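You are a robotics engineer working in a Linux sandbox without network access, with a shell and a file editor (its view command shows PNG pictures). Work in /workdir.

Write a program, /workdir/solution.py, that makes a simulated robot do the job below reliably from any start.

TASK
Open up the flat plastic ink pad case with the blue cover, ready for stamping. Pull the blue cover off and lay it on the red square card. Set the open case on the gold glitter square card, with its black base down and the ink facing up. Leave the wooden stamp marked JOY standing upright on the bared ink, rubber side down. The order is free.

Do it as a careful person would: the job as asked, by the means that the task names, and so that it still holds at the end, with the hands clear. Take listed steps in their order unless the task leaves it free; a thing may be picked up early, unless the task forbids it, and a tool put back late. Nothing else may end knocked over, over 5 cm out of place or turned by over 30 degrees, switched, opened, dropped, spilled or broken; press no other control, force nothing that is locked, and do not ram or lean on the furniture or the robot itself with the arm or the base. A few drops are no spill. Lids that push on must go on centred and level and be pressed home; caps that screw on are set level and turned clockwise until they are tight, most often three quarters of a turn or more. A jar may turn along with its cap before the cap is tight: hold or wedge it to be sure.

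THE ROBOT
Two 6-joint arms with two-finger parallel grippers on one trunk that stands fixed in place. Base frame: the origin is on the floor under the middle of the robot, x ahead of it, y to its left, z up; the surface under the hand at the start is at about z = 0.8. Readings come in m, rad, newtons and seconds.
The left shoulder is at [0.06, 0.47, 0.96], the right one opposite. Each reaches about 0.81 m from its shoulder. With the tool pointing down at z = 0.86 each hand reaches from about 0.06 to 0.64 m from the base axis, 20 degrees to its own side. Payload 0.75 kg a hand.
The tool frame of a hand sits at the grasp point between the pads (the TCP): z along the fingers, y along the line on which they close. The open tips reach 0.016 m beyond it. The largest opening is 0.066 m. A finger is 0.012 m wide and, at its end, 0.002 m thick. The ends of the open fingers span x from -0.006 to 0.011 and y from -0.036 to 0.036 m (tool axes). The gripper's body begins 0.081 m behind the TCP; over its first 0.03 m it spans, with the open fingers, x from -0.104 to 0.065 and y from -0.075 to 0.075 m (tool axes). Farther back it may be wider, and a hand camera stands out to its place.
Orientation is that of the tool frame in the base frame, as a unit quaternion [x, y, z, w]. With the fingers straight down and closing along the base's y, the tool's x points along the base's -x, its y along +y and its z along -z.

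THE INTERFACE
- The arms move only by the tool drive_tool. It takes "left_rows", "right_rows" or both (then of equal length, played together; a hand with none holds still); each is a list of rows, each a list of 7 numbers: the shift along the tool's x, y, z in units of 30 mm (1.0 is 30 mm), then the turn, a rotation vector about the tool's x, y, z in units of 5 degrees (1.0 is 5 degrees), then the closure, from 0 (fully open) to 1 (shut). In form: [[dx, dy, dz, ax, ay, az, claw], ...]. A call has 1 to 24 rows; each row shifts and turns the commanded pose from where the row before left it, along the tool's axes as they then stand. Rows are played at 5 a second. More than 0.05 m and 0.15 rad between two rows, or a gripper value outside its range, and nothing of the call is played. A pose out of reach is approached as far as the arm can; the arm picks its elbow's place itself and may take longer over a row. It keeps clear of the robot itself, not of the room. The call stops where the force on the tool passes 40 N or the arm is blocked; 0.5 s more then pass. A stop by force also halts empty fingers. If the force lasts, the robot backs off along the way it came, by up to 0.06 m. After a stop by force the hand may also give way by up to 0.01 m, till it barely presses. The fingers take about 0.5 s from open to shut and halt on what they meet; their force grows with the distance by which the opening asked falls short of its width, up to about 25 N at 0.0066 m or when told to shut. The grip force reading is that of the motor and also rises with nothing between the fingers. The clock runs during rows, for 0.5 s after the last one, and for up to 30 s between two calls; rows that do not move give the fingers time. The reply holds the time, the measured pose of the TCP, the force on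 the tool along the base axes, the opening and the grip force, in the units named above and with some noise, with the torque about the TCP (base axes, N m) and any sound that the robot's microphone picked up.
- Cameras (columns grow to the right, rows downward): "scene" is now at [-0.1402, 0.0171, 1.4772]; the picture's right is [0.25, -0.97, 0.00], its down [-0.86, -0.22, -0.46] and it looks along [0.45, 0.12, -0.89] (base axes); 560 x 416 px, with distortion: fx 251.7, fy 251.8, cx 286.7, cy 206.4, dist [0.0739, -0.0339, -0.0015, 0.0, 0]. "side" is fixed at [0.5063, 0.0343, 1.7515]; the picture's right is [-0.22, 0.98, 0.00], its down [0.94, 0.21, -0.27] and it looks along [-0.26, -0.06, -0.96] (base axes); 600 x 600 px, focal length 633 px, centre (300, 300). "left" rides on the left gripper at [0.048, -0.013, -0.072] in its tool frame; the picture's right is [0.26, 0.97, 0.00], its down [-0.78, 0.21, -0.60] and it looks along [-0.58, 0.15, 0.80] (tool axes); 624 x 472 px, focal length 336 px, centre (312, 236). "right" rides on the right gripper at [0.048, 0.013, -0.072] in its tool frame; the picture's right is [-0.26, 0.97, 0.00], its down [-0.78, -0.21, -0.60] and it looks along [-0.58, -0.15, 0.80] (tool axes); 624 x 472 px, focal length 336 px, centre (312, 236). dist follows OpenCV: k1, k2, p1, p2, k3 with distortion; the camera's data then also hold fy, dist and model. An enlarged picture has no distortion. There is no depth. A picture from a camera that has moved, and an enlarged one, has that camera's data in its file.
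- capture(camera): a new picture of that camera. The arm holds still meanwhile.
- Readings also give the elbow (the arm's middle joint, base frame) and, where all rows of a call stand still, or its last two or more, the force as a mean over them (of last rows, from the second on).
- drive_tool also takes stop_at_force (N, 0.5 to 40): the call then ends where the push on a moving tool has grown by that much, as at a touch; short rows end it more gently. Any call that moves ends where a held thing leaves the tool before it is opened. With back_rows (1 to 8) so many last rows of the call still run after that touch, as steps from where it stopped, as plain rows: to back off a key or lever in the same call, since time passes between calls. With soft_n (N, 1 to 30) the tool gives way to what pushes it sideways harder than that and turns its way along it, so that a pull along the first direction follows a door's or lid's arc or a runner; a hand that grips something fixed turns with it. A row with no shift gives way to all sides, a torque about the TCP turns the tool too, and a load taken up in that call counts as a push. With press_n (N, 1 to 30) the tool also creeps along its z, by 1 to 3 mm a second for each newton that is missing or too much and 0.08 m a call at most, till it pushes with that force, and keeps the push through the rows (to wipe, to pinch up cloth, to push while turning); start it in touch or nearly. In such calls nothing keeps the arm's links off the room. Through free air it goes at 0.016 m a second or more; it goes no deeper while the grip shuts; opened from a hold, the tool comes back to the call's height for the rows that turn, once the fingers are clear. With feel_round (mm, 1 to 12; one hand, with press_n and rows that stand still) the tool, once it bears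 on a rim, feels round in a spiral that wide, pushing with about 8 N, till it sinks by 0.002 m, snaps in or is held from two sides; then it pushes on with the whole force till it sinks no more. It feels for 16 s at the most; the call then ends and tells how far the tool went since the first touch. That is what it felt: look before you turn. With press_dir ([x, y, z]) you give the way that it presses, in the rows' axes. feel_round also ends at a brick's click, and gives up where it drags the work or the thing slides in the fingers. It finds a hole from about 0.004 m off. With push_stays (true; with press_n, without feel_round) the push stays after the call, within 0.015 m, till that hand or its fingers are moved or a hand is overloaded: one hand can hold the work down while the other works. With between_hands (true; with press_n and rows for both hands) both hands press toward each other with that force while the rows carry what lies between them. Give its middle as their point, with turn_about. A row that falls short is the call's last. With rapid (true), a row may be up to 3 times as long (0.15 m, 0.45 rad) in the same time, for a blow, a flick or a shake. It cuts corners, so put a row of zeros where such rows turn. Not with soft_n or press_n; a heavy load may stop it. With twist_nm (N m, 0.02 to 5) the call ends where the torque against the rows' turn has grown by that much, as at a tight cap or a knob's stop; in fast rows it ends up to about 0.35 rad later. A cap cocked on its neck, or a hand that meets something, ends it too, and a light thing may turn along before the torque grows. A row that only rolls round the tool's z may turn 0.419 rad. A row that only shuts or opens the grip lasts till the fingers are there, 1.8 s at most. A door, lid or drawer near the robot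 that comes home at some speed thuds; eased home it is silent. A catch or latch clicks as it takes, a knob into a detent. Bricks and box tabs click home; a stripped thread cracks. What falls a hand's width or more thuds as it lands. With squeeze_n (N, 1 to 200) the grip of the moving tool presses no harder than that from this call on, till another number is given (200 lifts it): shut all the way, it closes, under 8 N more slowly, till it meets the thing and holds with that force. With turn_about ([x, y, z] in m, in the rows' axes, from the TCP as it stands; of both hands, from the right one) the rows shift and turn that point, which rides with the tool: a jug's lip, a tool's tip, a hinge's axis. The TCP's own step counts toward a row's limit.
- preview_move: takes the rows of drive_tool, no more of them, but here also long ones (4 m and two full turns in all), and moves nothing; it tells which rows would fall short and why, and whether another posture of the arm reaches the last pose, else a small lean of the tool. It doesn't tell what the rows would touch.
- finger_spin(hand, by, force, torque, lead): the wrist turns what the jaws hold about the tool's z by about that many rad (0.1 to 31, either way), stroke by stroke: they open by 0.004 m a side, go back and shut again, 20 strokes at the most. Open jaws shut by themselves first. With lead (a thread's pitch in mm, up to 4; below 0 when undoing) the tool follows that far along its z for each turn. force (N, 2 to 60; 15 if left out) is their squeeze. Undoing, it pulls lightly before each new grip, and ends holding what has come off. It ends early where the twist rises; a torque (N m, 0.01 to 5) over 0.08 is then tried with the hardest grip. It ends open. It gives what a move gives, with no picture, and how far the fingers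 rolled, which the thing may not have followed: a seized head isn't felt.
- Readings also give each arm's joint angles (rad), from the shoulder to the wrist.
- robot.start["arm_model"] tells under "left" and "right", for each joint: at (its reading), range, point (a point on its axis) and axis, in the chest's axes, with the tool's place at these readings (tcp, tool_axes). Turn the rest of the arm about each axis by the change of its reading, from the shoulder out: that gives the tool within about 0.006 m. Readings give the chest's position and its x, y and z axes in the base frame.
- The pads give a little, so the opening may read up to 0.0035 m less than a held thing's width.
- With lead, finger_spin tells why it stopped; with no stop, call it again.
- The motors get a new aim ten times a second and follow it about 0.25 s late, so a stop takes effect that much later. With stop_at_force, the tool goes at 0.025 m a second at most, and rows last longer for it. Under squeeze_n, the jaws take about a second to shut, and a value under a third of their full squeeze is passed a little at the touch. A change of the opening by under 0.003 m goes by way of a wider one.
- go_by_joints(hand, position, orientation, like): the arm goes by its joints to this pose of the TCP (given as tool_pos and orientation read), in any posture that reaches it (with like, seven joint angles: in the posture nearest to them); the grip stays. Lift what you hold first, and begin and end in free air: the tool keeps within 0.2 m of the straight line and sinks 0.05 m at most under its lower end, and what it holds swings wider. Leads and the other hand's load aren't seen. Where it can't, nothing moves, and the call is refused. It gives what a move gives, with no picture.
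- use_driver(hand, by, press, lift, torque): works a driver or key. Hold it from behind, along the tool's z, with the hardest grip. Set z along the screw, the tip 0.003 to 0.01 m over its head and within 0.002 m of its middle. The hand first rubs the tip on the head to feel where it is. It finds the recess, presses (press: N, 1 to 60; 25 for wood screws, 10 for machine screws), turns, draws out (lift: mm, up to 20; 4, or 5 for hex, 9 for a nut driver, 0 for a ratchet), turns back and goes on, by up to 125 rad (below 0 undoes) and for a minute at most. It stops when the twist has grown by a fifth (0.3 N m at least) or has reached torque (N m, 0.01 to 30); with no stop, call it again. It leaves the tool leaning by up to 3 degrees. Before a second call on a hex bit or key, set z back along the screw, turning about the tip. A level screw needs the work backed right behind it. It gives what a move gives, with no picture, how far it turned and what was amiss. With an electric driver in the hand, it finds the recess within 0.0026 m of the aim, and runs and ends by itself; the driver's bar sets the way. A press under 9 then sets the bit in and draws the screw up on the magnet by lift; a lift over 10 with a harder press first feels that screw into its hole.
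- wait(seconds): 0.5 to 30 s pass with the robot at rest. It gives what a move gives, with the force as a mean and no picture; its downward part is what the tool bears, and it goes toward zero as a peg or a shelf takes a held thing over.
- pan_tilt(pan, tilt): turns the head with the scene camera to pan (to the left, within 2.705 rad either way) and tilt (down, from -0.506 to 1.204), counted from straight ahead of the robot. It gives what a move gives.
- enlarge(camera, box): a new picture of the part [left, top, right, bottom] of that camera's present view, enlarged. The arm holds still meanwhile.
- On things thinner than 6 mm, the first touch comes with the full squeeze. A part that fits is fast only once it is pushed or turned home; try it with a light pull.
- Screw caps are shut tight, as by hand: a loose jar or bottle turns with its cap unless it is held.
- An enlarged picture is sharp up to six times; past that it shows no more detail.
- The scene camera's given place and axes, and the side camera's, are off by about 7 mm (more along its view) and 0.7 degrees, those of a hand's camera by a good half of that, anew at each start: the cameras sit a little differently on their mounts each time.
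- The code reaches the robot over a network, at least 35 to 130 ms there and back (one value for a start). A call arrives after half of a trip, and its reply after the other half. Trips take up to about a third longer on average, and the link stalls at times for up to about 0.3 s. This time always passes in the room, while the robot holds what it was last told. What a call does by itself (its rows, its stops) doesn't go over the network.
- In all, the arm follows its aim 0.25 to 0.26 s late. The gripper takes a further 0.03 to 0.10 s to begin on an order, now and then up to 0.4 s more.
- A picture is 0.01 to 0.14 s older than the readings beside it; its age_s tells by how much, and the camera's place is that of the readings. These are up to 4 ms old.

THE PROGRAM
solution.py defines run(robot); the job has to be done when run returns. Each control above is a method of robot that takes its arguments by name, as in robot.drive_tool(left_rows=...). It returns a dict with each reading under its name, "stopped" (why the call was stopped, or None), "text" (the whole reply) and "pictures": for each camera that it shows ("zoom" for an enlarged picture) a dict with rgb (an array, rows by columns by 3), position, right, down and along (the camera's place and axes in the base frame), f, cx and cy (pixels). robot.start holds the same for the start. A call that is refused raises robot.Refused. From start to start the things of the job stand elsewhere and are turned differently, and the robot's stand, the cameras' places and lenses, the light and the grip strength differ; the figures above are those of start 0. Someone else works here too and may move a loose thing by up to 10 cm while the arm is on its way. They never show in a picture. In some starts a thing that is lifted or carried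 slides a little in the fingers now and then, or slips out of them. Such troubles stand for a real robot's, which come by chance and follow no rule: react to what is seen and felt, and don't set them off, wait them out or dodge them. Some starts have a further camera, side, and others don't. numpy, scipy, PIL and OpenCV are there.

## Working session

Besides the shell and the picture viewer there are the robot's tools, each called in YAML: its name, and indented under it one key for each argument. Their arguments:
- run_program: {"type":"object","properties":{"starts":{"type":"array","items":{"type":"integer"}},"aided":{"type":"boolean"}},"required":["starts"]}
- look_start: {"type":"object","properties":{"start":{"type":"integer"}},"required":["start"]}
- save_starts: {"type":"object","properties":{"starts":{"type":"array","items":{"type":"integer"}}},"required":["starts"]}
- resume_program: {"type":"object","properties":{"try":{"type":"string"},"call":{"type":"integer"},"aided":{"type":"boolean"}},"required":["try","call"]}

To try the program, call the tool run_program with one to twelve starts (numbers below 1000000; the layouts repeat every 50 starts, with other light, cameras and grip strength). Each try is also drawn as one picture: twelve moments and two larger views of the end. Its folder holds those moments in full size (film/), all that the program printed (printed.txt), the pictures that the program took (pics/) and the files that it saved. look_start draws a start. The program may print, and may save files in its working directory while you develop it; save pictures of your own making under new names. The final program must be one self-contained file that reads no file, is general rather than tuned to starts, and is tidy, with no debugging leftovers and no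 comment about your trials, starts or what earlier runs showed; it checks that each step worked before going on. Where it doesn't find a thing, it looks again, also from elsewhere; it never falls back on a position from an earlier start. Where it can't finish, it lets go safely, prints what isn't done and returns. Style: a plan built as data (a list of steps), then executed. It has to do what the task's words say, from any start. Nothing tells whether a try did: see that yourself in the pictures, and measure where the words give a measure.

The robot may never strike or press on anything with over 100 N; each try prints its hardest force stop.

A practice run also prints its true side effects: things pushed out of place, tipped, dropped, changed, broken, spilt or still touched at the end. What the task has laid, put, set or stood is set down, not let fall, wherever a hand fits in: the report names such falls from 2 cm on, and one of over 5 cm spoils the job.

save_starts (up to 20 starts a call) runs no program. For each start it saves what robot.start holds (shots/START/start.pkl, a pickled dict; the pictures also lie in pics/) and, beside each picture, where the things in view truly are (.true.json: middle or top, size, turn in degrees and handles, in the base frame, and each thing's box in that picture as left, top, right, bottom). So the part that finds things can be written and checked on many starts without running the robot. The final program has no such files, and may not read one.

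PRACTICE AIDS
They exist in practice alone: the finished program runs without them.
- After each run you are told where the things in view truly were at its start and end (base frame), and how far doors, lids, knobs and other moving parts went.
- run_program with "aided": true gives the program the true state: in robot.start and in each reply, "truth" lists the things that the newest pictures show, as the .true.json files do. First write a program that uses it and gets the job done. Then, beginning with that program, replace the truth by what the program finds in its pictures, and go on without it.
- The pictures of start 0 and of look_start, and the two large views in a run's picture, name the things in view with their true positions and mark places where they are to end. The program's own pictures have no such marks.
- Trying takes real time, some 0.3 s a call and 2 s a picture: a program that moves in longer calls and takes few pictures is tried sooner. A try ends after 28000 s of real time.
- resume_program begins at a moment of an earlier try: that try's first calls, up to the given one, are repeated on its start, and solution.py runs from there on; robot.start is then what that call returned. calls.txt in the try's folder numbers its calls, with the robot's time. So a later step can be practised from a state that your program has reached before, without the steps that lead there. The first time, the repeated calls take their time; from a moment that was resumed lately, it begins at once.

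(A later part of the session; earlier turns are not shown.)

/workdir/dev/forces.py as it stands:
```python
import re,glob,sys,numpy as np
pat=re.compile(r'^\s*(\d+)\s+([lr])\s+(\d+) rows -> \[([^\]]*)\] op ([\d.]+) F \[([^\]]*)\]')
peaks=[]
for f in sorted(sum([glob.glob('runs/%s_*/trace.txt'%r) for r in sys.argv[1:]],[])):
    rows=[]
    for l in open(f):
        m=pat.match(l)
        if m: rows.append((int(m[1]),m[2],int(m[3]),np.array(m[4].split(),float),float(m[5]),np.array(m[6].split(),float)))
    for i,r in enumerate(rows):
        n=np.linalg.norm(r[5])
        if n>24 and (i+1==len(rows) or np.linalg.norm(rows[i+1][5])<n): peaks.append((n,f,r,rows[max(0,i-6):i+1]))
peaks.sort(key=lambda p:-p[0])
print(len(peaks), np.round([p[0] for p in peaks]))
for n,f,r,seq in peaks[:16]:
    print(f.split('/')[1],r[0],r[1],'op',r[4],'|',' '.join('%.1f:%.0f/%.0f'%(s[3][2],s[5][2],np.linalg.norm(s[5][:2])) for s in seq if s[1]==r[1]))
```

run_program:
  starts: [225,275,227,229,228,201,205,210,214,218,221,223]
  aided: true

```text
start 225: the program ran to its end; ended at 235 s after 189 calls; force stops 0; side effects: none; picture: runs/038_start225/film.png
truly, at the start (base frame, m): blue ink pad middle [0.47, 0.07, 0.807], turned -90.0 degrees; red square card middle [0.368, 0.288, 0.8], turned -87.0 degrees; gold glitter card middle [0.356, -0.048, 0.8], turned 120.0 degrees; joy stamp middle [0.338, -0.16, 0.813], turned -46.0 degrees; blue ink pad lid middle [0.47, 0.07, 0.812], turned -90.0 degrees; small acrylic block middle [0.612, 0.042, 0.809], turned -75.0 degrees; teal sparkle pen middle [0.527, -0.314, 0.806], turned 92.0 degrees; medium silver snowflake middle [0.627, 0.053, 0.804], turned -88.0 degrees; large acrylic block middle [0.555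, 0.325, 0.806], turned -82.0 degrees; silver sparkle pen middle [0.564, -0.318, 0.806], turned 95.0 degrees
truly, at the end (base frame, m): blue ink pad middle [0.355, -0.046, 0.807], turned -60.0 degrees; red square card middle [0.37, 0.287, 0.8], turned -87.0 degrees; gold glitter card middle [0.356, -0.048, 0.8], turned 120.0 degrees; joy stamp middle [0.353, -0.044, 0.827], turned -59.0 degrees; blue ink pad lid middle [0.367, 0.284, 0.806], turned -87.0 degrees; teal sparkle pen middle [0.527, -0.314, 0.806], turned 92.0 degrees; teal pen cap middle [0.529, -0.37, 0.806], turned 92.0 degrees; large acrylic block middle [0.555, 0.325, 0.806], turned -82.0 degrees; silver sparkle pen middle [0.564, -0.318, 0.806], turned 95.0 degrees; silver pen cap middle [0.569, -0.374, 0.806], turned 95.0 degrees; gold sparkle pen middle [0.601, -0.322, 0.806], turned 98.0 degrees; medium snowflake die middle [0.545, -0.475, 0.8], turned -90.0 degrees; white background card middle [0.57, 0.45, 0.8], turned -94.0 degrees; gold pen cap middle [0.608, -0.377, 0.806], turned 98.0 degrees; wax picker middle [0.635, -0.297, 0.804], turned -3.0 degrees; cream note card middle [0.655, 0.325, 0.8], turned -87.0 degrees
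Step: bring the closed case within reach of both hands
Step: pull the blue cover off
Step: lay the cover on the red card
Step: set the open case on the gold card
Trouble: stopped in row 4 (right hand): the held thing left the tool; the commanded pose is now the measured one; the open case has left the right hand
Step: set the open case on the gold card
Step: stand the JOY stamp on the ink
All done.
RESULT blue ink pad lid [-3. -3.  6.] yaw 0 tilt 0
RESULT blue ink pad [-1.  2.  7.] yaw 0 tilt 0
RESULT joy stamp [-2.  2. 20.] yaw 1 tilt 0

start 275: the program ran to its end; ended at 237 s after 200 calls; force stops 0; side effects: none; picture: runs/038_start275/film.png
truly, at the start (base frame, m): blue ink pad middle [0.47, 0.07, 0.807], turned -90.0 degrees; red square card middle [0.368, 0.288, 0.8], turned -87.0 degrees; gold glitter card middle [0.356, -0.048, 0.8], turned 120.0 degrees; joy stamp middle [0.338, -0.16, 0.813], turned -46.0 degrees; art brush middle [0.515, 0.67, 0.805], turned -88.0 degrees; powdered gift tag middle [0.6, 0.75, 0.8], turned -96.0 degrees; teal sparkle pen middle [0.527, -0.315, 0.806], turned 92.0 degrees; blue ink pad lid middle [0.47, 0.07, 0.812], turned -90.0 degrees; silver sparkle pen middle [0.564, -0.318, 0.806], turned 95.0 degrees; teal pen cap middle [0.529, -0.37, 0.806], turned 92.0 degrees; white background card middle [0.57, 0.45, 0.8], turned -94.0 degrees; gold sparkle pen middle [0.601, -0.322, 0.806], turned 98.0 degrees; silver pen cap middle [0.569, -0.374, 0.806], turned 95.0 degrees; wax picker middle [0.635, -0.297, 0.804], turned -3.0 degrees; small acrylic block middle [0.612, 0.042, 0.809], turned -75.0 degrees; gold pen cap middle [0.608, -0.377, 0.806], turned 98.0 degrees
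truly, at the end (base frame, m): blue ink pad middle [0.357, -0.045, 0.807], turned -59.0 degrees; red square card middle [0.368, 0.288, 0.8], turned -87.0 degrees; gold glitter card middle [0.356, -0.048, 0.8], turned 120.0 degrees; joy stamp middle [0.359, -0.042, 0.827], turned -58.0 degrees; blue ink pad lid middle [0.375, 0.29, 0.806], turned -84.0 degrees; teal sparkle pen middle [0.527, -0.315, 0.806], turned 92.0 degrees; teal pen cap middle [0.529, -0.37, 0.806], turned 92.0 degrees; large acrylic block middle [0.555, 0.325, 0.806], turned -82.0 degrees; silver sparkle pen middle [0.564, -0.318, 0.806], turned 95.0 degrees; silver pen cap middle [0.569, -0.374, 0.806], turned 95.0 degrees; gold sparkle pen middle [0.601, -0.322, 0.806], turned 98.0 degrees; medium snowflake die middle [0.545, -0.475, 0.8], turned -90.0 degrees; white background card middle [0.57, 0.45, 0.8], turned -94.0 degrees; gold pen cap middle [0.608, -0.377, 0.806], turned 98.0 degrees; wax picker middle [0.635, -0.297, 0.804], turned -3.0 degrees; cream note card middle [0.655, 0.325, 0.8], turned -87.0 degrees
Step: bring the closed case within reach of both hands
Step: pull the blue cover off
Step: lay the cover on the red card
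Step: set the open case on the gold card
Trouble: stopped in row 4 (right hand): the held thing left the tool; the commanded pose is now the measured one; the open case has left the right hand
Step: set the open case on the gold card
Step: stand the JOY stamp on the ink
All done.
RESULT blue ink pad lid [7. 2. 6.] yaw 3 tilt 0
RESULT blue ink pad [1. 3. 7.] yaw 1 tilt 0
RESULT joy stamp [ 2.  3. 20.] yaw 1 tilt 0

start 227: the program ran to its end; ended at 156 s after 136 calls; force stops 0; side effects: none; picture: runs/038_start227/film.png
truly, at the start (base frame, m): blue ink pad middle [0.42, 0.02, 0.807], turned -90.0 degrees; red square card middle [0.362, 0.213, 0.8], turned 158.0 degrees; gold glitter card middle [0.305, -0.205, 0.8], turned -139.0 degrees; joy stamp middle [0.347, -0.109, 0.813], turned 125.0 degrees; blue ink pad lid middle [0.42, 0.02, 0.812], turned -90.0 degrees; teal sparkle pen middle [0.477, -0.365, 0.806], turned 92.0 degrees; silver sparkle pen middle [0.514, -0.368, 0.806], turned 95.0 degrees; teal pen cap middle [0.479, -0.42, 0.806], turned 92.0 degrees; gold sparkle pen middle [0.551, -0.372, 0.806], turned 98.0 degrees; small acrylic block middle [0.562, -0.008, 0.809], turned -75.0 degrees; silver pen cap middle [0.519, -0.424, 0.806], turned 95.0 degrees; wax picker middle [0.585, -0.347, 0.804], turned -3.0 degrees; medium silver snowflake middle [0.577, 0.002, 0.804], turned -88.0 degrees; gold pen cap middle [0.558, -0.427, 0.806], turned 98.0 degrees; glue nozzle middle [0.617, 0.012, 0.816], turned -5.0 degrees; fine-tip glue bottle middle [0.614, -0.028, 0.816], turned -5.0 degrees
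truly, at the end (base frame, m): blue ink pad middle [0.304, -0.203, 0.807], turned -49.0 degrees; red square card middle [0.365, 0.211, 0.8], turned 158.0 degrees; gold glitter card middle [0.305, -0.205, 0.8], turned -139.0 degrees; joy stamp middle [0.303, -0.203, 0.827], turned 131.0 degrees; teal sparkle pen middle [0.477, -0.365, 0.806], turned 92.0 degrees; silver sparkle pen middle [0.514, -0.368, 0.806], turned 95.0 degrees; teal pen cap middle [0.479, -0.42, 0.806], turned 92.0 degrees; blue ink pad lid middle [0.361, 0.214, 0.806], turned -113.0 degrees; large acrylic block middle [0.505, 0.275, 0.806], turned -82.0 degrees; silver pen cap middle [0.519, -0.424, 0.806], turned 95.0 degrees; gold sparkle pen middle [0.551, -0.372, 0.806], turned 98.0 degrees; white background card middle [0.52, 0.4, 0.8], turned -94.0 degrees; red stopper pin middle [0.548, -0.245, 0.802], turned -165.0 degrees; gold pen cap middle [0.558, -0.427, 0.806], turned 98.0 degrees; wax picker middle [0.585, -0.347, 0.804], turned -3.0 degrees; medium snowflake die middle [0.495, -0.525, 0.8], turned -90.0 degrees
Step: pull the blue cover off
Step: lay the cover on the red card
Step: set the open case on the gold card
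Step: stand the JOY stamp on the ink
All done.
RESULT blue ink pad lid [-4.  3.  6.] yaw -1 tilt 0
RESULT blue ink pad [-1.  2.  7.] yaw 0 tilt 0
RESULT joy stamp [-1.  0. 20.] yaw 0 tilt 0

start 229: the program ran to its end; ended at 190 s after 161 calls; force stops 0; side effects: none; picture: runs/038_start229/film.png
truly, at the start (base frame, m): blue ink pad middle [0.42, 0.12, 0.807], turned -90.0 degrees; red square card middle [0.392, 0.379, 0.8], turned 8.0 degrees; gold glitter card middle [0.343, -0.084, 0.8], turned 3.0 degrees; joy stamp middle [0.308, -0.192, 0.813], turned 95.0 degrees; teal sparkle pen middle [0.477, -0.265, 0.806], turned 92.0 degrees; blue ink pad lid middle [0.42, 0.12, 0.812], turned -90.0 degrees; teal pen cap middle [0.479, -0.32, 0.806], turned 92.0 degrees; silver sparkle pen middle [0.514, -0.268, 0.806], turned 95.0 degrees; silver pen cap middle [0.519, -0.324, 0.806], turned 95.0 degrees; gold sparkle pen middle [0.551, -0.272, 0.806], turned 98.0 degrees; gold pen cap middle [0.558, -0.327, 0.806], turned 98.0 degrees; wax picker middle [0.585, -0.247, 0.804], turned -3.0 degrees; medium snowflake die middle [0.495, -0.425, 0.8], turned -90.0 degrees; small acrylic block middle [0.562, 0.092, 0.809], turned -75.0 degrees; medium silver snowflake middle [0.577, 0.102, 0.804], turned -88.0 degrees; die press crank middle [0.597, -0.545, 0.926], turned to 0.0 degrees (shut 0.0, open 1440.0)
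truly, at the end (base frame, m): blue ink pad middle [0.347, -0.081, 0.807], turned -85.0 degrees; red square card middle [0.393, 0.379, 0.8], turned 8.0 degrees; gold glitter card middle [0.343, -0.084, 0.8], turned 3.0 degrees; joy stamp middle [0.352, -0.083, 0.827], turned 94.0 degrees; blue ink pad lid middle [0.396, 0.378, 0.806], turned -81.0 degrees; teal pen cap middle [0.479, -0.32, 0.806], turned 92.0 degrees; teal sparkle pen middle [0.477, -0.265, 0.806], turned 92.0 degrees; large acrylic block middle [0.505, 0.375, 0.806], turned -82.0 degrees; silver pen cap middle [0.519, -0.324, 0.806], turned 95.0 degrees; silver sparkle pen middle [0.514, -0.268, 0.806], turned 95.0 degrees; medium snowflake die middle [0.495, -0.425, 0.8], turned -90.0 degrees; gold pen cap middle [0.558, -0.327, 0.806], turned 98.0 degrees; gold sparkle pen middle [0.551, -0.272, 0.806], turned 98.0 degrees; wax picker middle [0.585, -0.247, 0.804], turned -3.0 degrees; white background card middle [0.52, 0.5, 0.8], turned -94.0 degrees; die press crank middle [0.597, -0.545, 0.926], turned to 0.0 degrees (shut 0.0, open 1440.0)
truly, parts that move: die press crank turns from 0 (shut) to 1440 (open) degrees: 0 at the start, 0 to 0 on the way, 0 at the end
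Step: bring the closed case within reach of both hands
Step: pull the blue cover off
Step: lay the cover on the red card
Step: set the open case on the gold card
Step: stand the JOY stamp on the ink
All done.
RESULT blue ink pad lid [ 3. -1.  6.] yaw 1 tilt 0
RESULT blue ink pad [4. 3. 7.] yaw 2 tilt 0
RESULT joy stamp [ 5. -2. 20.] yaw -1 tilt 0

start 228: the program ran to its end; ended at 203 s after 164 calls; force stops 0; side effects: none; picture: runs/038_start228/film.png
truly, at the start (base frame, m): blue ink pad middle [0.47, 0.07, 0.807], turned -90.0 degrees; red square card middle [0.378, 0.203, 0.8], turned 15.0 degrees; gold glitter card middle [0.42, -0.108, 0.8], turned 49.0 degrees; joy stamp middle [0.353, -0.208, 0.813], turned 5.0 degrees; blue ink pad lid middle [0.47, 0.07, 0.812], turned -90.0 degrees; teal sparkle pen middle [0.527, -0.315, 0.806], turned 92.0 degrees; silver sparkle pen middle [0.564, -0.318, 0.806], turned 95.0 degrees; teal pen cap middle [0.529, -0.37, 0.806], turned 92.0 degrees; gold sparkle pen middle [0.601, -0.322, 0.806], turned 98.0 degrees; silver pen cap middle [0.569, -0.374, 0.806], turned 95.0 degrees; wax picker middle [0.635, -0.297, 0.804], turned -3.0 degrees; gold pen cap middle [0.608, -0.377, 0.806], turned 98.0 degrees; medium snowflake die middle [0.545, -0.475, 0.8], turned -90.0 degrees; small acrylic block middle [0.612, 0.042, 0.809], turned -75.0 degrees; medium silver snowflake middle [0.627, 0.052, 0.804], turned -88.0 degrees; fine-tip glue bottle middle [0.664, 0.022, 0.816], turned -5.0 degrees
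truly, at the end (base frame, m): blue ink pad middle [0.418, -0.105, 0.807], turned -42.0 degrees; red square card middle [0.378, 0.203, 0.8], turned 15.0 degrees; gold glitter card middle [0.419, -0.109, 0.8], turned 49.0 degrees; joy stamp middle [0.418, -0.103, 0.827], turned -42.0 degrees; teal sparkle pen middle [0.527, -0.315, 0.806], turned 92.0 degrees; teal pen cap middle [0.529, -0.37, 0.806], turned 92.0 degrees; blue ink pad lid middle [0.382, 0.205, 0.806], turned -74.0 degrees; silver sparkle pen middle [0.564, -0.318, 0.806], turned 95.0 degrees; large acrylic block middle [0.555, 0.325, 0.806], turned -82.0 degrees; silver pen cap middle [0.569, -0.374, 0.806], turned 95.0 degrees; gold sparkle pen middle [0.601, -0.322, 0.806], turned 98.0 degrees; medium snowflake die middle [0.545, -0.475, 0.8], turned -90.0 degrees; gold pen cap middle [0.608, -0.377, 0.806], turned 98.0 degrees; white background card middle [0.57, 0.45, 0.8], turned -94.0 degrees; red stopper pin middle [0.598, -0.195, 0.802], turned -165.0 degrees; wax picker middle [0.635, -0.297, 0.804], turned -3.0 degrees
Step: bring the closed case within reach of both hands
Step: pull the blue cover off
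Step: lay the cover on the red card
Step: set the open case on the gold card
Step: stand the JOY stamp on the ink
All done.
RESULT blue ink pad lid [4. 2. 6.] yaw 1 tilt 0
RESULT blue ink pad [-1.  4.  7.] yaw -1 tilt 0
RESULT joy stamp [ 0.  2. 20.] yaw 0 tilt 0

start 201: the program ran to its end; ended at 194 s after 167 calls; force stops 0; side effects: none; picture: runs/038_start201/film.png
truly, at the start (base frame, m): blue ink pad middle [0.42, 0.07, 0.807], turned -90.0 degrees; red square card middle [0.367, 0.188, 0.8], turned 31.0 degrees; gold glitter card middle [0.389, -0.075, 0.8], turned 138.0 degrees; joy stamp middle [0.291, -0.108, 0.813], turned 112.0 degrees; blue ink pad lid middle [0.42, 0.07, 0.812], turned -90.0 degrees; teal sparkle pen middle [0.477, -0.314, 0.806], turned 92.0 degrees; small acrylic block middle [0.562, 0.042, 0.809], turned -75.0 degrees; medium silver snowflake middle [0.577, 0.053, 0.804], turned -88.0 degrees; silver sparkle pen middle [0.514, -0.318, 0.806], turned 95.0 degrees; large acrylic block middle [0.505, 0.325, 0.806], turned -82.0 degrees; glue nozzle middle [0.617, 0.062, 0.816], turned -5.0 degrees; teal pen cap middle [0.479, -0.37, 0.806], turned 92.0 degrees; small silver snowflake middle [0.619, 0.083, 0.804], turned -67.0 degrees; gold sparkle pen middle [0.551, -0.322, 0.806], turned 98.0 degrees; fine-tip glue bottle middle [0.614, 0.022, 0.816], turned -5.0 degrees; white card panel middle [0.618, 0.045, 0.804], turned -129.0 degrees
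truly, at the end (base frame, m): blue ink pad middle [0.388, -0.069, 0.807], turned -43.0 degrees; red square card middle [0.367, 0.187, 0.8], turned 31.0 degrees; gold glitter card middle [0.389, -0.075, 0.8], turned 138.0 degrees; joy stamp middle [0.389, -0.068, 0.827], turned 136.0 degrees; teal sparkle pen middle [0.477, -0.314, 0.806], turned 92.0 degrees; teal pen cap middle [0.479, -0.37, 0.806], turned 92.0 degrees; large acrylic block middle [0.505, 0.325, 0.806], turned -82.0 degrees; silver sparkle pen middle [0.514, -0.318, 0.806], turned 95.0 degrees; blue ink pad lid middle [0.369, 0.19, 0.806], turned -58.0 degrees; silver pen cap middle [0.519, -0.374, 0.806], turned 95.0 degrees; gold sparkle pen middle [0.551, -0.322, 0.806], turned 98.0 degrees; gold pen cap middle [0.558, -0.377, 0.806], turned 98.0 degrees; white background card middle [0.52, 0.45, 0.8], turned -94.0 degrees; medium snowflake die middle [0.495, -0.475, 0.8], turned -90.0 degrees; wax picker middle [0.585, -0.297, 0.804], turned -3.0 degrees; red stopper pin middle [0.548, -0.195, 0.802], turned -165.0 degrees
Step: bring the closed case within reach of both hands
Step: pull the blue cover off
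Step: lay the cover on the red card
Step: set the open case on the gold card
Step: stand the JOY stamp on the ink
All done.
RESULT blue ink pad lid [2. 3. 6.] yaw 1 tilt 0
RESULT blue ink pad [-1.  6.  7.] yaw -1 tilt 0
RESULT joy stamp [ 1.  1. 20.] yaw -1 tilt 0

start 205: the program ran to its end; ended at 582 s after 349 calls; force stops 0; side effects: none; picture: runs/038_start205/film.png
truly, at the start (base frame, m): blue ink pad middle [0.47, 0.07, 0.807], turned -90.0 degrees; red square card middle [0.392, 0.228, 0.8], turned 33.0 degrees; gold glitter card middle [0.391, -0.061, 0.8], turned 78.0 degrees; joy stamp middle [0.466, -0.196, 0.813], turned 38.0 degrees; teal sparkle pen middle [0.527, -0.315, 0.806], turned 92.0 degrees; teal pen cap middle [0.529, -0.37, 0.806], turned 92.0 degrees; silver sparkle pen middle [0.564, -0.318, 0.806], turned 95.0 degrees; silver pen cap middle [0.569, -0.374, 0.806], turned 95.0 degrees; gold sparkle pen middle [0.601, -0.322, 0.806], turned 98.0 degrees; red stopper pin middle [0.598, -0.195, 0.802], turned -165.0 degrees; gold pen cap middle [0.608, -0.377, 0.806], turned 98.0 degrees; wax picker middle [0.635, -0.297, 0.804], turned -3.0 degrees; blue ink pad lid middle [0.47, 0.07, 0.812], turned -90.0 degrees; medium snowflake die middle [0.545, -0.475, 0.8], turned -90.0 degrees; die press crank middle [0.647, -0.595, 0.926], turned to 0.0 degrees (shut 0.0, open 1440.0); small acrylic block middle [0.612, 0.042, 0.809], turned -75.0 degrees
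truly, at the end (base frame, m): blue ink pad middle [0.392, -0.061, 0.807], turned -102.0 degrees; red square card middle [0.393, 0.228, 0.8], turned 33.0 degrees; gold glitter card middle [0.391, -0.061, 0.8], turned 78.0 degrees; joy stamp middle [0.394, -0.062, 0.827], turned 77.0 degrees; blue ink pad lid middle [0.395, 0.229, 0.806], turned -56.0 degrees; teal sparkle pen middle [0.527, -0.315, 0.806], turned 92.0 degrees; teal pen cap middle [0.529, -0.37, 0.806], turned 92.0 degrees; large acrylic block middle [0.555, 0.325, 0.806], turned -82.0 degrees; silver sparkle pen middle [0.564, -0.318, 0.806], turned 95.0 degrees; silver pen cap middle [0.569, -0.374, 0.806], turned 95.0 degrees; gold sparkle pen middle [0.601, -0.322, 0.806], turned 98.0 degrees; medium snowflake die middle [0.545, -0.475, 0.8], turned -90.0 degrees; gold pen cap middle [0.608, -0.377, 0.806], turned 98.0 degrees; white background card middle [0.57, 0.45, 0.8], turned -94.0 degrees; wax picker middle [0.635, -0.297, 0.804], turned -3.0 degrees; cream note card middle [0.655, 0.325, 0.8], turned -87.0 degrees
truly, parts that move: die press crank turns from 0 (shut) to 1440 (open) degrees: 0 at the start, 0 to 0 on the way, 0 at the end
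Step: bring the closed case within reach of both hands
Trouble: stopped in row 4 (left hand): the held thing left the tool; the commanded pose is now the measured one; the closed case has left the left hand
Step: bring the closed case within reach of both hands
Step: pull the blue cover off
Step: lay the cover on the red card
Step: set the open case on the gold card
Trouble: stopped in row 4 (right hand): the held thing left the tool; the commanded pose is now the measured one; the open case has left the right hand
Step: set the open case on the gold card
Step: stand the JOY stamp on the ink
Trouble: the right hand does not come to rest at the JOY stamp
Step: stand the JOY stamp on the ink
Trouble: stopped in row 4 (right hand): the held thing left the tool; the commanded pose is now the measured one; the JOY stamp has left the right hand
Step: stand the JOY stamp on the ink
All done.
RESULT blue ink pad lid [2. 1. 6.] yaw 1 tilt 0
RESULT blue ink pad [1. 0. 7.] yaw 0 tilt 0
RESULT joy stamp [ 2. -1. 20.] yaw -1 tilt 0

start 210: the program ran to its end; ended at 199 s after 163 calls; force stops 0; side effects: none; picture: runs/038_start210/film.png
truly, at the start (base frame, m): blue ink pad middle [0.47, 0.02, 0.807], turned -90.0 degrees; red square card middle [0.38, 0.19, 0.8], turned -29.0 degrees; gold glitter card middle [0.405, -0.108, 0.8], turned -79.0 degrees; joy stamp middle [0.358, -0.284, 0.813], turned -105.0 degrees; blue ink pad lid middle [0.47, 0.02, 0.812], turned -90.0 degrees; teal sparkle pen middle [0.527, -0.365, 0.806], turned 92.0 degrees; silver sparkle pen middle [0.564, -0.368, 0.806], turned 95.0 degrees; teal pen cap middle [0.529, -0.42, 0.806], turned 92.0 degrees; small acrylic block middle [0.612, -0.008, 0.809], turned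 -75.0 degrees; large acrylic block middle [0.555, 0.275, 0.806], turned -82.0 degrees; medium silver snowflake middle [0.627, 0.002, 0.804], turned -88.0 degrees; gold sparkle pen middle [0.601, -0.372, 0.806], turned 98.0 degrees; silver pen cap middle [0.569, -0.424, 0.806], turned 95.0 degrees; wax picker middle [0.635, -0.347, 0.804], turned -3.0 degrees; glue nozzle middle [0.667, 0.012, 0.816], turned -5.0 degrees; small silver snowflake middle [0.669, 0.033, 0.804], turned -67.0 degrees
truly, at the end (base frame, m): blue ink pad middle [0.404, -0.108, 0.807], turned -80.0 degrees; red square card middle [0.385, 0.187, 0.8], turned -29.0 degrees; gold glitter card middle [0.404, -0.108, 0.8], turned -79.0 degrees; joy stamp middle [0.406, -0.107, 0.827], turned -80.0 degrees; teal sparkle pen middle [0.527, -0.365, 0.806], turned 92.0 degrees; blue ink pad lid middle [0.382, 0.186, 0.806], turned -119.0 degrees; teal pen cap middle [0.529, -0.42, 0.806], turned 92.0 degrees; silver sparkle pen middle [0.564, -0.368, 0.806], turned 95.0 degrees; large acrylic block middle [0.555, 0.275, 0.806], turned -82.0 degrees; silver pen cap middle [0.569, -0.424, 0.806], turned 95.0 degrees; white background card middle [0.57, 0.4, 0.8], turned -94.0 degrees; gold sparkle pen middle [0.601, -0.372, 0.806], turned 98.0 degrees; red stopper pin middle [0.598, -0.245, 0.802], turned -165.0 degrees; gold pen cap middle [0.608, -0.427, 0.806], turned 98.0 degrees; wax picker middle [0.635, -0.347, 0.804], turned -3.0 degrees; medium snowflake die middle [0.545, -0.525, 0.8], turned -90.0 degrees
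Step: bring the closed case within reach of both hands
Step: pull the blue cover off
Step: lay the cover on the red card
Step: set the open case on the gold card
Step: stand the JOY stamp on the ink
All done.
RESULT blue ink pad lid [-3. -1.  6.] yaw 0 tilt 0
RESULT blue ink pad [0. 0. 7.] yaw -1 tilt 0
RESULT joy stamp [ 2.  1. 20.] yaw 0 tilt 0

start 214: the program ran to its end; ended at 220 s after 179 calls; force stops 0; side effects: none; picture: runs/038_start214/film.png
truly, at the start (base frame, m): blue ink pad middle [0.42, 0.07, 0.807], turned -90.0 degrees; red square card middle [0.396, 0.251, 0.8], turned -76.0 degrees; gold glitter card middle [0.277, -0.028, 0.8], turned -142.0 degrees; joy stamp middle [0.443, -0.155, 0.813], turned -98.0 degrees; blue ink pad lid middle [0.42, 0.07, 0.812], turned -90.0 degrees; small acrylic block middle [0.562, 0.042, 0.809], turned -75.0 degrees; medium silver snowflake middle [0.577, 0.052, 0.804], turned -88.0 degrees; glue nozzle middle [0.617, 0.062, 0.816], turned -5.0 degrees; fine-tip glue bottle middle [0.614, 0.022, 0.816], turned -5.0 degrees; small silver snowflake middle [0.619, 0.083, 0.804], turned -67.0 degrees; white card panel middle [0.618, 0.045, 0.804], turned -129.0 degrees; grid paper pad middle [0.624, 0.039, 0.802], turned -90.0 degrees; teal sparkle pen middle [0.477, -0.315, 0.806], turned 92.0 degrees; large acrylic block middle [0.505, 0.325, 0.806], turned -82.0 degrees; large silver snowflake middle [0.634, 0.016, 0.804], turned -33.0 degrees; silver sparkle pen middle [0.514, -0.318, 0.806], turned 95.0 degrees
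truly, at the end (base frame, m): blue ink pad middle [0.278, -0.024, 0.807], turned -53.0 degrees; red square card middle [0.397, 0.25, 0.8], turned -76.0 degrees; gold glitter card middle [0.277, -0.028, 0.8], turned -142.0 degrees; joy stamp middle [0.282, -0.023, 0.827], turned -54.0 degrees; teal sparkle pen middle [0.477, -0.315, 0.806], turned 92.0 degrees; teal pen cap middle [0.479, -0.37, 0.806], turned 92.0 degrees; blue ink pad lid middle [0.396, 0.249, 0.806], turned -75.0 degrees; silver sparkle pen middle [0.514, -0.318, 0.806], turned 95.0 degrees; large acrylic block middle [0.505, 0.325, 0.806], turned -82.0 degrees; silver pen cap middle [0.519, -0.374, 0.806], turned 95.0 degrees; gold sparkle pen middle [0.551, -0.322, 0.806], turned 98.0 degrees; gold pen cap middle [0.558, -0.377, 0.806], turned 98.0 degrees; medium snowflake die middle [0.495, -0.475, 0.8], turned -90.0 degrees; white background card middle [0.52, 0.45, 0.8], turned -94.0 degrees; wax picker middle [0.585, -0.297, 0.804], turned -3.0 degrees; red stopper pin middle [0.548, -0.195, 0.802], turned -165.0 degrees
Step: bring the closed case within reach of both hands
Step: pull the blue cover off
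Step: lay the cover on the red card
Step: set the open case on the gold card
Trouble: the open case has been moved
Step: set the open case on the gold card
Step: stand the JOY stamp on the ink
All done.
RESULT blue ink pad lid [-1. -1.  6.] yaw 1 tilt 0
RESULT blue ink pad [1. 4. 7.] yaw -1 tilt 0
RESULT joy stamp [ 4.  1. 20.] yaw -1 tilt 0

start 218: the program ran to its end; ended at 210 s after 166 calls; force stops 0; side effects: none; picture: runs/038_start218/film.png
truly, at the start (base frame, m): blue ink pad middle [0.42, 0.07, 0.807], turned -90.0 degrees; red square card middle [0.344, 0.261, 0.8], turned -23.0 degrees; gold glitter card middle [0.36, -0.043, 0.8], turned 163.0 degrees; joy stamp middle [0.394, -0.154, 0.813], turned 94.0 degrees; teal sparkle pen middle [0.477, -0.315, 0.806], turned 92.0 degrees; silver sparkle pen middle [0.514, -0.318, 0.806], turned 95.0 degrees; gold sparkle pen middle [0.551, -0.322, 0.806], turned 98.0 degrees; teal pen cap middle [0.479, -0.37, 0.806], turned 92.0 degrees; blue ink pad lid middle [0.42, 0.07, 0.812], turned -90.0 degrees; wax picker middle [0.585, -0.297, 0.804], turned -3.0 degrees; silver pen cap middle [0.519, -0.374, 0.806], turned 95.0 degrees; gold pen cap middle [0.558, -0.377, 0.806], turned 98.0 degrees; small acrylic block middle [0.562, 0.042, 0.809], turned -75.0 degrees; fine-tip glue bottle middle [0.614, 0.022, 0.816], turned -5.0 degrees; medium silver snowflake middle [0.577, 0.052, 0.804], turned -88.0 degrees; large silver snowflake middle [0.634, 0.016, 0.804], turned -33.0 degrees
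truly, at the end (base frame, m): blue ink pad middle [0.365, -0.045, 0.807], turned -108.0 degrees; red square card middle [0.342, 0.261, 0.8], turned -23.0 degrees; gold glitter card middle [0.36, -0.043, 0.8], turned 163.0 degrees; joy stamp middle [0.371, -0.049, 0.827], turned 70.0 degrees; blue ink pad lid middle [0.344, 0.26, 0.806], turned -112.0 degrees; teal sparkle pen middle [0.477, -0.315, 0.806], turned 92.0 degrees; teal pen cap middle [0.479, -0.37, 0.806], turned 92.0 degrees; large acrylic block middle [0.505, 0.325, 0.806], turned -82.0 degrees; silver sparkle pen middle [0.514, -0.318, 0.806], turned 95.0 degrees; silver pen cap middle [0.519, -0.374, 0.806], turned 95.0 degrees; gold sparkle pen middle [0.551, -0.322, 0.806], turned 98.0 degrees; gold pen cap middle [0.558, -0.377, 0.806], turned 98.0 degrees; medium snowflake die middle [0.495, -0.475, 0.8], turned -90.0 degrees; white background card middle [0.52, 0.45, 0.8], turned -94.0 degrees; wax picker middle [0.585, -0.297, 0.804], turned -3.0 degrees; red stopper pin middle [0.548, -0.195, 0.802], turned -165.0 degrees
Step: bring the closed case within reach of both hands
Step: pull the blue cover off
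Step: lay the cover on the red card
Step: set the open case on the gold card
Step: stand the JOY stamp on the ink
All done.
RESULT blue ink pad lid [ 2. -1.  6.] yaw 1 tilt 0
RESULT blue ink pad [ 5. -2.  7.] yaw -1 tilt 0
RESULT joy stamp [ 6. -4. 20.] yaw -2 tilt 0

start 221: the program ran to its end; ended at 215 s after 168 calls; force stops 0; side effects: none; picture: runs/038_start221/film.png
truly, at the start (base frame, m): blue ink pad middle [0.42, 0.12, 0.807], turned -90.0 degrees; red square card middle [0.337, 0.324, 0.8], turned -19.0 degrees; gold glitter card middle [0.345, -0.022, 0.8], turned -9.0 degrees; joy stamp middle [0.279, -0.11, 0.813], turned 96.0 degrees; blue ink pad lid middle [0.42, 0.12, 0.812], turned -90.0 degrees; teal sparkle pen middle [0.477, -0.265, 0.806], turned 92.0 degrees; silver sparkle pen middle [0.514, -0.268, 0.806], turned 95.0 degrees; small acrylic block middle [0.562, 0.092, 0.809], turned -75.0 degrees; teal pen cap middle [0.479, -0.32, 0.806], turned 92.0 degrees; medium silver snowflake middle [0.577, 0.102, 0.804], turned -88.0 degrees; gold sparkle pen middle [0.551, -0.272, 0.806], turned 98.0 degrees; silver pen cap middle [0.519, -0.324, 0.806], turned 95.0 degrees; glue nozzle middle [0.617, 0.112, 0.816], turned -5.0 degrees; fine-tip glue bottle middle [0.614, 0.072, 0.816], turned -5.0 degrees; wax picker middle [0.585, -0.247, 0.804], turned -3.0 degrees; small silver snowflake middle [0.619, 0.133, 0.804], turned -67.0 degrees
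truly, at the end (base frame, m): blue ink pad middle [0.348, -0.019, 0.807], turned -98.0 degrees; red square card middle [0.337, 0.324, 0.8], turned -19.0 degrees; gold glitter card middle [0.345, -0.022, 0.8], turned -9.0 degrees; joy stamp middle [0.348, -0.018, 0.827], turned 81.0 degrees; blue ink pad lid middle [0.34, 0.323, 0.806], turned -109.0 degrees; teal pen cap middle [0.479, -0.32, 0.806], turned 92.0 degrees; teal sparkle pen middle [0.477, -0.265, 0.806], turned 92.0 degrees; large acrylic block middle [0.505, 0.375, 0.806], turned -82.0 degrees; silver pen cap middle [0.519, -0.324, 0.806], turned 95.0 degrees; silver sparkle pen middle [0.514, -0.268, 0.806], turned 95.0 degrees; medium snowflake die middle [0.495, -0.425, 0.8], turned -90.0 degrees; gold pen cap middle [0.558, -0.327, 0.806], turned 98.0 degrees; gold sparkle pen middle [0.551, -0.272, 0.806], turned 98.0 degrees; wax picker middle [0.585, -0.247, 0.804], turned -3.0 degrees; die press crank middle [0.597, -0.545, 0.926], turned to 0.0 degrees (shut 0.0, open 1440.0); white background card middle [0.52, 0.5, 0.8], turned -94.0 degrees
truly, parts that move: die press crank turns from 0 (shut) to 1440 (open) degrees: 0 at the start, 0 to 0 on the way, 0 at the end
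Step: bring the closed case within reach of both hands
Step: pull the blue cover off
Step: lay the cover on the red card
Step: set the open case on the gold card
Trouble: the right hand does not see the open case
Step: set the open case on the gold card
Step: stand the JOY stamp on the ink
All done.
RESULT blue ink pad lid [ 3. -1.  6.] yaw 0 tilt 0
RESULT blue ink pad [3. 3. 7.] yaw 1 tilt 0
RESULT joy stamp [ 0.  1. 20.] yaw -1 tilt 0

start 223: the program ran to its end; ended at 205 s after 151 calls; force stops 0; side effects: none; picture: runs/038_start223/film.png
truly, at the start (base frame, m): blue ink pad middle [0.42, 0.07, 0.807], turned -90.0 degrees; red square card middle [0.395, 0.225, 0.8], turned -122.0 degrees; gold glitter card middle [0.275, -0.065, 0.8], turned 51.0 degrees; joy stamp middle [0.406, -0.104, 0.813], turned 158.0 degrees; blue ink pad lid middle [0.42, 0.07, 0.812], turned -90.0 degrees; teal sparkle pen middle [0.477, -0.315, 0.806], turned 92.0 degrees; silver sparkle pen middle [0.514, -0.318, 0.806], turned 95.0 degrees; teal pen cap middle [0.479, -0.37, 0.806], turned 92.0 degrees; gold sparkle pen middle [0.551, -0.322, 0.806], turned 98.0 degrees; silver pen cap middle [0.519, -0.374, 0.806], turned 95.0 degrees; wax picker middle [0.585, -0.297, 0.804], turned -3.0 degrees; gold pen cap middle [0.558, -0.377, 0.806], turned 98.0 degrees; small acrylic block middle [0.562, 0.042, 0.809], turned -75.0 degrees; large acrylic block middle [0.505, 0.325, 0.806], turned -82.0 degrees; medium silver snowflake middle [0.577, 0.052, 0.804], turned -88.0 degrees; medium snowflake die middle [0.495, -0.475, 0.8], turned -90.0 degrees
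truly, at the end (base frame, m): blue ink pad middle [0.276, -0.062, 0.807], turned -40.0 degrees; red square card middle [0.393, 0.226, 0.8], turned -122.0 degrees; gold glitter card middle [0.275, -0.066, 0.8], turned 51.0 degrees; joy stamp middle [0.277, -0.062, 0.827], turned 139.0 degrees; teal sparkle pen middle [0.477, -0.315, 0.806], turned 92.0 degrees; teal pen cap middle [0.479, -0.37, 0.806], turned 92.0 degrees; blue ink pad lid middle [0.392, 0.223, 0.806], turned -121.0 degrees; large acrylic block middle [0.505, 0.325, 0.806], turned -82.0 degrees; silver sparkle pen middle [0.514, -0.318, 0.806], turned 95.0 degrees; silver pen cap middle [0.519, -0.374, 0.806], turned 95.0 degrees; gold sparkle pen middle [0.551, -0.322, 0.806], turned 98.0 degrees; gold pen cap middle [0.558, -0.377, 0.806], turned 98.0 degrees; white background card middle [0.52, 0.45, 0.8], turned -94.0 degrees; medium snowflake die middle [0.495, -0.475, 0.8], turned -90.0 degrees; wax picker middle [0.585, -0.297, 0.804], turned -3.0 degrees; red stopper pin middle [0.548, -0.195, 0.802], turned -165.0 degrees
Step: pull the blue cover off
Step: lay the cover on the red card
Step: set the open case on the gold card
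Trouble: the open case has been moved
Step: set the open case on the gold card
Step: stand the JOY stamp on the ink
All done.
RESULT blue ink pad lid [-1. -3.  6.] yaw 1 tilt 0
RESULT blue ink pad [1. 4. 7.] yaw -1 tilt 0
RESULT joy stamp [ 1.  0. 20.] yaw -1 tilt 0
```

```bash
cd /workdir; python dev/forces.py 038 | head -6; echo; grep -E "^ *[0-9]+ " runs/038_start218/trace.txt | awk '$1>=128' | grep -v HEAD | cut -c1-150 | head -32; echo; grep -E "^ *[0-9]+ " runs/038_start221/trace.txt | grep -B6 -A12 "does not see" | grep -v "rows" | cut -c1-150
```

```text
7 [27. 26. 26. 26. 26. 25. 24.]
038_start205 310 r op 66.0 | 1029.2:-3/14 1028.7:1/15 1026.7:-9/26
038_start223 19 r op 66.0 | 1033.1:6/15 879.6:-0/26 835.8:6/7 834.3:-1/19 825.6:2/26
038_start223 15 r op 66.0 | 1033.1:6/15 879.6:-0/26
038_start205 197 r op 66.0 | 1030.4:-3/12 1030.2:1/15 1029.5:-9/24
038_start205 265 r op 66.0 | 1029.8:-3/13 1031.1:1/16 1030.1:-8/24

132 Step: stand the JOY stamp on the ink
133   r  9 rows -> [ 396.3 -163.5  886. ] op 66.1 F [-9.3 -7.2  2.1] | other z 1036.4 op 66.1 
134 SEE r JOY stamp [ 389.6 -154.9  796.5] yaw 96.0 tilt [2.4 1.7] | off [-5.2 -0.5 -3.5] | true [394, -154, 813] y94 t0
135   r  4 rows -> [ 396.4 -160.5  850.3] op 48.3 F [-10.2  -7.    2.5] | other z 1036.7 op 66.1 
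136   r  1 rows -> [ 396.5 -160.2  848.6] op 48.3 F [-5.4 -4.7  4.4] | other z 1036.8 op 66.1 
137   r  1 rows -> [ 397.8 -159.2  847.7] op 48.3 F [ 1.  -1.   4.6] | other z 1036.8 op 66.1 
138   r  1 rows -> [ 397.9 -158.9  845.4] op 48.3 F [ 0.8 -2.1  5.2] | other z 1036.8 op 66.1 
139 SEE r JOY stamp [ 391.6 -152.9  796.6] yaw 95.4 tilt [ 1.4 -2. ] | off [-1.9 -0.7 -0.1] | true [394, -154, 813] y94 t0
140   r  3 rows -> [ 393.3 -162.2  823.2] op 48.3 F [2.8 1.7 6.2] | other z 1036.8 op 66.1 
141   r  1 rows -> [ 393.2 -162.9  820.1] op 48.3 F [2.1 1.7 5.6] | other z 1036.9 op 66.1 
142   r  1 rows -> [ 393.5 -163.6  817.3] op 48.3 F [2.5 1.2 5.4] | other z 1036.9 op 66.1 
143 SEE r JOY stamp [ 391.  -154.   797.6] yaw 95.6 tilt [-0.4 -0.1] | off [-1.8  0.6  1.3] | true [394, -154, 813] y94 t0
144   r  3 rows -> [ 394.  -164.   816.3] op 29.0 F [-4.8 -2.2  2.8] | other z 1037.0 op 66.1 
145   r  4 rows -> [ 393.  -164.7  855.2] op 29.0 F [ -2.3   0.3 -10.2] | other z 1037.0 op 66.1 
146 SEE r JOY stamp [ 391.  -154.9  836.6] yaw 95.9 tilt [1.9 0.6] | off [ 1.2 -0.1  0.1] | true [394, -154, 853] y95 t2
147   r 10 rows -> [382.9   2.4 851. ] op 29.0 F [ -8.5 -12.3   3.1] | other z 1037.1 op 66.1 
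148 SEE r JOY stamp [386.8  12.  832. ] yaw 72.3 tilt [-1.2  1.6] | off [ 1.2 -0.1 -0.4] | true [387, 15, 850] y72 t0
149 SEE r open case [367.1 -49.2 793.9] yaw 72.0 tilt [-0. -0.] | off [ 1.7 -1.9 -3.7] | true [364, -46, 807] y-109 t0
150   r  4 rows -> [364.9 -57.8 853.3] op 29.0 F [10.3 11.3 -4.8] | other z 1037.1 op 66.1 
151 SEE r JOY stamp [367.6 -48.4 835. ] yaw 71.8 tilt [-0.1  0.2] | off [-0.9 -0.7  0.5] | true [369, -48, 853] y71 t2
152   r  2 rows -> [364.6 -60.5 835.9] op 29.0 F [1.8 2.6 5.3] | other z 1037.1 op 66.1 
153   r  1 rows -> [364.6 -60.7 833.1] op 29.0 F [ 1.7 -0.1  4.8] | other z 1037.2 op 66.1 
154   r  1 rows -> [364.6 -60.5 829. ] op 29.0 F [-0.8 -1.9  5.4] | other z 1037.2 op 66.1 
155   r  1 rows -> [365.  -60.2 828.4] op 29.0 F [-3.6 -4.5  7.2] | other z 1037.2 op 66.1 
156   r  1 rows -> [365.3 -59.4 828.3] op 29.0 F [-2.6 -5.  10. ] | other z 1037.2 op 66.1 
157   r  1 rows -> [365.8 -58.7 827.8] op 29.0 F [-7.4 -9.1 11.7] | other z 1037.2 op 66.1 
158   r  1 rows -> [366.2 -58.6 827.8] op 29.0 F [-2.3 -1.5 -2.8] | other z 1037.1 op 66.1 
159   r  3 rows -> [366.2 -59.3 827.5] op 48.3 F [ 0.6  0.2 -0.9] | other z 1037.1 op 66.1 
160   r  5 rows -> [357.9 -81.9 896.4] op 48.3 F [ 8.2 11.2 -5.6] | other z 1037.1 op 66.1 
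161   r 10 rows -> [ 390.6 -332.9 1032.9] op 66.1 F [-0.1  2.1 -7.9] | other z 1037.2 op 66.1 
166 All done.
166 RESULT blue ink pad lid [ 2. -1.  6.] yaw 1 tilt 0

 96 HEAD gold card [351. -25. 800.] yaw 80.0 tilt [0. 0.] | true [345, -22, 800] y-9 t0
 96 Step: set the open case on the gold card
 98 SEE r open case [316.9  82.7 793.6] yaw 90.0 tilt [-0.7 -0.3] | off [ 2.6  0.3 -6.4] | true [318, 82, 807] y-88 t0
100 SEE r open case None | off None | true [365, 169, 807] y-87 t0
100 Trouble: the right hand does not see the open case
107 HEAD JOY stamp [ 282.4 -111.1  800. ] yaw 95.1 tilt [-0. -0.] | true [279, -110, 813] y96 t0
107 HEAD blue cover [357.  320.7 800. ] yaw 68.6 tilt [0. 0.] | true [340, 323, 806] y-109 t0
107 HEAD open case [376.8 166.1 800. ] yaw 91.1 tilt [0. 0.] | true [365, 169, 807] y-87 t0
107 HEAD red card [352.3 321.5 800. ] yaw 69.1 tilt [-0. -0.] | true [337, 324, 800] y-19 t0
107 HEAD gold card [351. -25. 800.] yaw 80.0 tilt [0. 0.] | true [345, -22, 800] y-9 t0
107 Step: set the open case on the gold card
109 SEE l open case [363.3 169.4 798.9] yaw -89.2 tilt [ 0.6 -0.1] | off [-1.5  1.2 -1.1] | true [365, 169, 807] y-87 t0
```

```bash
cd /workdir; grep -E "^ *[0-9]+ " runs/038_start205/trace.txt | grep -E "Step|Trouble|HEAD.*stamp" | cut -c1-130; awk '{d=$2-p; if (d>9) printf "%s:%s(+%d) ", $1,$4,d; p=$2}' runs/038_start205/calls.txt
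```

```text
 11 HEAD JOY stamp [ 446.9 -193.1  800. ] yaw 39.8 tilt [ 0. -0.] | true [466, -196, 813] y38 t0
 11 Step: bring the closed case within reach of both hands
 22 Trouble: stopped in row 4 (left hand): the held thing left the tool; the commanded pose is now the measured one; the closed ca
 31 HEAD JOY stamp [ 446.9 -193.1  800. ] yaw 39.8 tilt [ 0. -0.] | true [466, -196, 813] y38 t0
 31 Step: bring the closed case within reach of both hands
 61 HEAD JOY stamp [ 446.9 -193.1  800. ] yaw 39.8 tilt [ 0. -0.] | true [466, -196, 813] y38 t0
 61 Step: pull the blue cover off
 99 Step: lay the cover on the red card
119 HEAD JOY stamp [ 446.9 -193.1  800. ] yaw 39.8 tilt [ 0. -0.] | true [466, -196, 813] y38 t0
119 Step: set the open case on the gold card
131 Trouble: stopped in row 4 (right hand): the held thing left the tool; the commanded pose is now the measured one; the open cas
140 HEAD JOY stamp [ 446.9 -193.1  800. ] yaw 39.8 tilt [ 0. -0.] | true [466, -196, 813] y38 t0
140 Step: set the open case on the gold card
175 HEAD JOY stamp [ 446.9 -193.1  800. ] yaw 39.8 tilt [ 0. -0.] | true [466, -196, 813] y38 t0
187 HEAD JOY stamp [ 446.9 -193.1  800. ] yaw 39.8 tilt [ 0. -0.] | true [466, -196, 813] y38 t0
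199 HEAD JOY stamp [ 446.9 -193.1  800. ] yaw 39.8 tilt [ 0. -0.] | true [466, -196, 813] y38 t0
199 Step: stand the JOY stamp on the ink
236 Trouble: the right hand does not come to rest at the JOY stamp
243 HEAD JOY stamp [ 446.8 -193.1  800. ] yaw 39.9 tilt [ 0. -0.] | true [466, -196, 813] y38 t0
255 HEAD JOY stamp [ 442.3 -192.4  800. ] yaw 40.0 tilt [ 0. -0.] | true [466, -196, 813] y38 t0
267 HEAD JOY stamp [ 442.3 -192.4  800. ] yaw 40.0 tilt [ 0. -0.] | true [466, -196, 813] y38 t0
267 Step: stand the JOY stamp on the ink
279 Trouble: stopped in row 4 (right hand): the held thing left the tool; the commanded pose is now the measured one; the JOY stam
288 HEAD JOY stamp [ 446.5 -192.2  800. ] yaw 40.6 tilt [ 0. -0.] | true [465, -195, 813] y41 t0
300 HEAD JOY stamp [ 442.  -191.7  800. ] yaw 40.1 tilt [ 0. -0.] | true [465, -195, 813] y41 t0
312 HEAD JOY stamp [ 453.7 -194.6  800. ] yaw 39.7 tilt [-0.  0.] | true [465, -195, 813] y41 t0
312 Step: stand the JOY stamp on the ink
349 HEAD JOY stamp [376.4 -64.  813.5] yaw 77.1 tilt [-0.  0.] | true [394, -62, 827] y77 t0
12:drive_tool(+12) 32:drive_tool(+13) 62:drive_tool(+14) 120:drive_tool(+14) 141:drive_tool(+14) 176:pan_tilt(+9) 188:drive_tool(+30) 200:drive_tool(+32) 244:pan_tilt(+10) 256:drive_tool(+33) 268:drive_tool(+32) 289:pan_tilt(+9) 301:drive_tool(+31) 313:drive_tool(+32) 
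```

```bash
cd /workdir; grep -E "^ *[0-9]+ " runs/038_start205/trace.txt | awk '$1>=170 && $1<=238' | grep -vE " 1 rows" | cut -c1-140
```

```text
170   r 10 rows -> [ 389.4 -332.5 1029.9] op 66.0 F [ 0.9  1.4 -8.8] | other z 1028.7 op 66.0 
175 HEAD JOY stamp [ 446.9 -193.1  800. ] yaw 39.8 tilt [ 0. -0.] | true [466, -196, 813] y38 t0
175 HEAD blue cover [378.5 219.4 800. ] yaw 124.1 tilt [0. 0.] | true [395, 229, 806] y-56 t0
175 HEAD open case [376.1 -62.6 800. ] yaw 78.3 tilt [ 0. -0.] | true [392, -62, 807] y-102 t0
175 HEAD red card [374.8 219.1 800. ] yaw 33.3 tilt [ 0. -0.] | true [393, 228, 800] y33 t0
187 HEAD JOY stamp [ 446.9 -193.1  800. ] yaw 39.8 tilt [ 0. -0.] | true [466, -196, 813] y38 t0
187 HEAD blue cover [376.9 221.7 800. ] yaw 124.2 tilt [0. 0.] | true [395, 229, 806] y-56 t0
187 HEAD open case [376.1 -62.6 800. ] yaw 78.3 tilt [ 0. -0.] | true [392, -62, 807] y-102 t0
187 HEAD red card [375. 219. 800.] yaw 33.0 tilt [0. 0.] | true [393, 228, 800] y33 t0
188   l 13 rows -> [ 392.3   26.1 1023.9] op 66.0 F [-15.2  15.9  -8. ] | other z 1037.4 op 66.0 
190   l 11 rows -> [ 390.7  328.6 1026.9] op 66.0 F [14.8 -2.7  2.3] | other z 1037.6 op 66.0 
191   l  3 rows -> [ 392.3  264.8 1030.3] op 66.0 F [-13.2   6.   -3.9] | other z 1037.6 op 66.0 
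193   l  3 rows -> [ 389.4  330.4 1029.7] op 66.0 F [16.  -2.8  2. ] | other z 1037.7 op 66.0 
194   r  5 rows -> [ 391.7 -220.1 1030.4] op 66.0 F [-10.9  -5.9  -3.3] | other z 1029.6 op 66.0 
196   r  4 rows -> [ 387.8 -329.7 1030.2] op 66.0 F [15.2  2.7  1.4] | other z 1029.8 op 66.0 
197   r 15 rows -> [ 390.1   23.  1029.5] op 66.0 F [-15.8 -18.3  -8.8] | other z 1029.6 op 66.0 
199   r 12 rows -> [ 389.6 -328.8 1030.4] op 66.0 F [14.7  3.   1.5] | other z 1029.6 op 66.0 
199 HEAD JOY stamp [ 446.9 -193.1  800. ] yaw 39.8 tilt [ 0. -0.] | true [466, -196, 813] y38 t0
199 HEAD blue cover [376.9 221.7 800. ] yaw 124.2 tilt [0. 0.] | true [395, 229, 806] y-56 t0
199 HEAD open case [376.1 -62.6 800. ] yaw 78.3 tilt [ 0. -0.] | true [392, -62, 807] y-102 t0
199 HEAD red card [375. 219. 800.] yaw 33.0 tilt [0. 0.] | true [393, 228, 800] y33 t0
199 HEAD gold card [378. -68. 800.] yaw 79.0 tilt [0. 0.] | true [391, -61, 800] y78 t0
199 Step: stand the JOY stamp on the ink
200   r 10 rows -> [ 451.4 -194.3  886.5] op 66.0 F [-10.2  -8.5   2.2] | other z 1031.8 op 66.0 
201 SEE r JOY stamp [ 465.  -196.5  797.2] yaw 38.0 tilt [1.9 1.6] | off [ 5.3 -6.2 -2.8] | true [466, -196, 813] y38 t0
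202   r  4 rows -> [ 459.1 -194.9  850.4] op 48.0 F [-10.4  -7.    3.8] | other z 1031.9 op 66.0 
205 SEE r JOY stamp [ 467.  -194.   797.2] yaw 39.9 tilt [ 0.2 -1.3] | off [-1.  -0.5 -0.5] | true [466, -196, 813] y38 t0
211 SEE r JOY stamp [ 466.6 -194.4  797.5] yaw 40.0 tilt [ 0.7 -0.3] | off [-0.6  0.7  0.3] | true [466, -196, 813] y38 t0
217 SEE r JOY stamp [ 467.2 -194.5  797.2] yaw 40.0 tilt [-0.1 -0.9] | off [-0.1  0.1 -0.4] | true [466, -196, 813] y38 t0
223 SEE r JOY stamp [ 466.9 -194.7  797.6] yaw 40.0 tilt [0.3 0.4] | off [-0.1  0.5  0.4] | true [466, -196, 813] y38 t0
229 SEE r JOY stamp [ 467.1 -194.5  797.5] yaw 40.0 tilt [-0.1 -0.2] | off [-0.  -0.1 -0.1] | true [466, -196, 813] y38 t0
236 SEE r JOY stamp [ 466.9 -194.4  797.5] yaw 40.1 tilt [ 0.1 -0.4] | off [-0.2  0.3  0. ] | true [466, -196, 813] y38 t0
236 Trouble: the right hand does not come to rest at the JOY stamp
237   r  5 rows -> [ 440.9 -209.   915.4] op 48.0 F [10.6  7.2 -5.3] | other z 1033.1 op 66.0 
238   r  8 rows -> [ 388.8 -331.4 1028.9] op 66.0 F [ 0.8  0.7 -7.4] | other z 1033.1 op 66.0 
```

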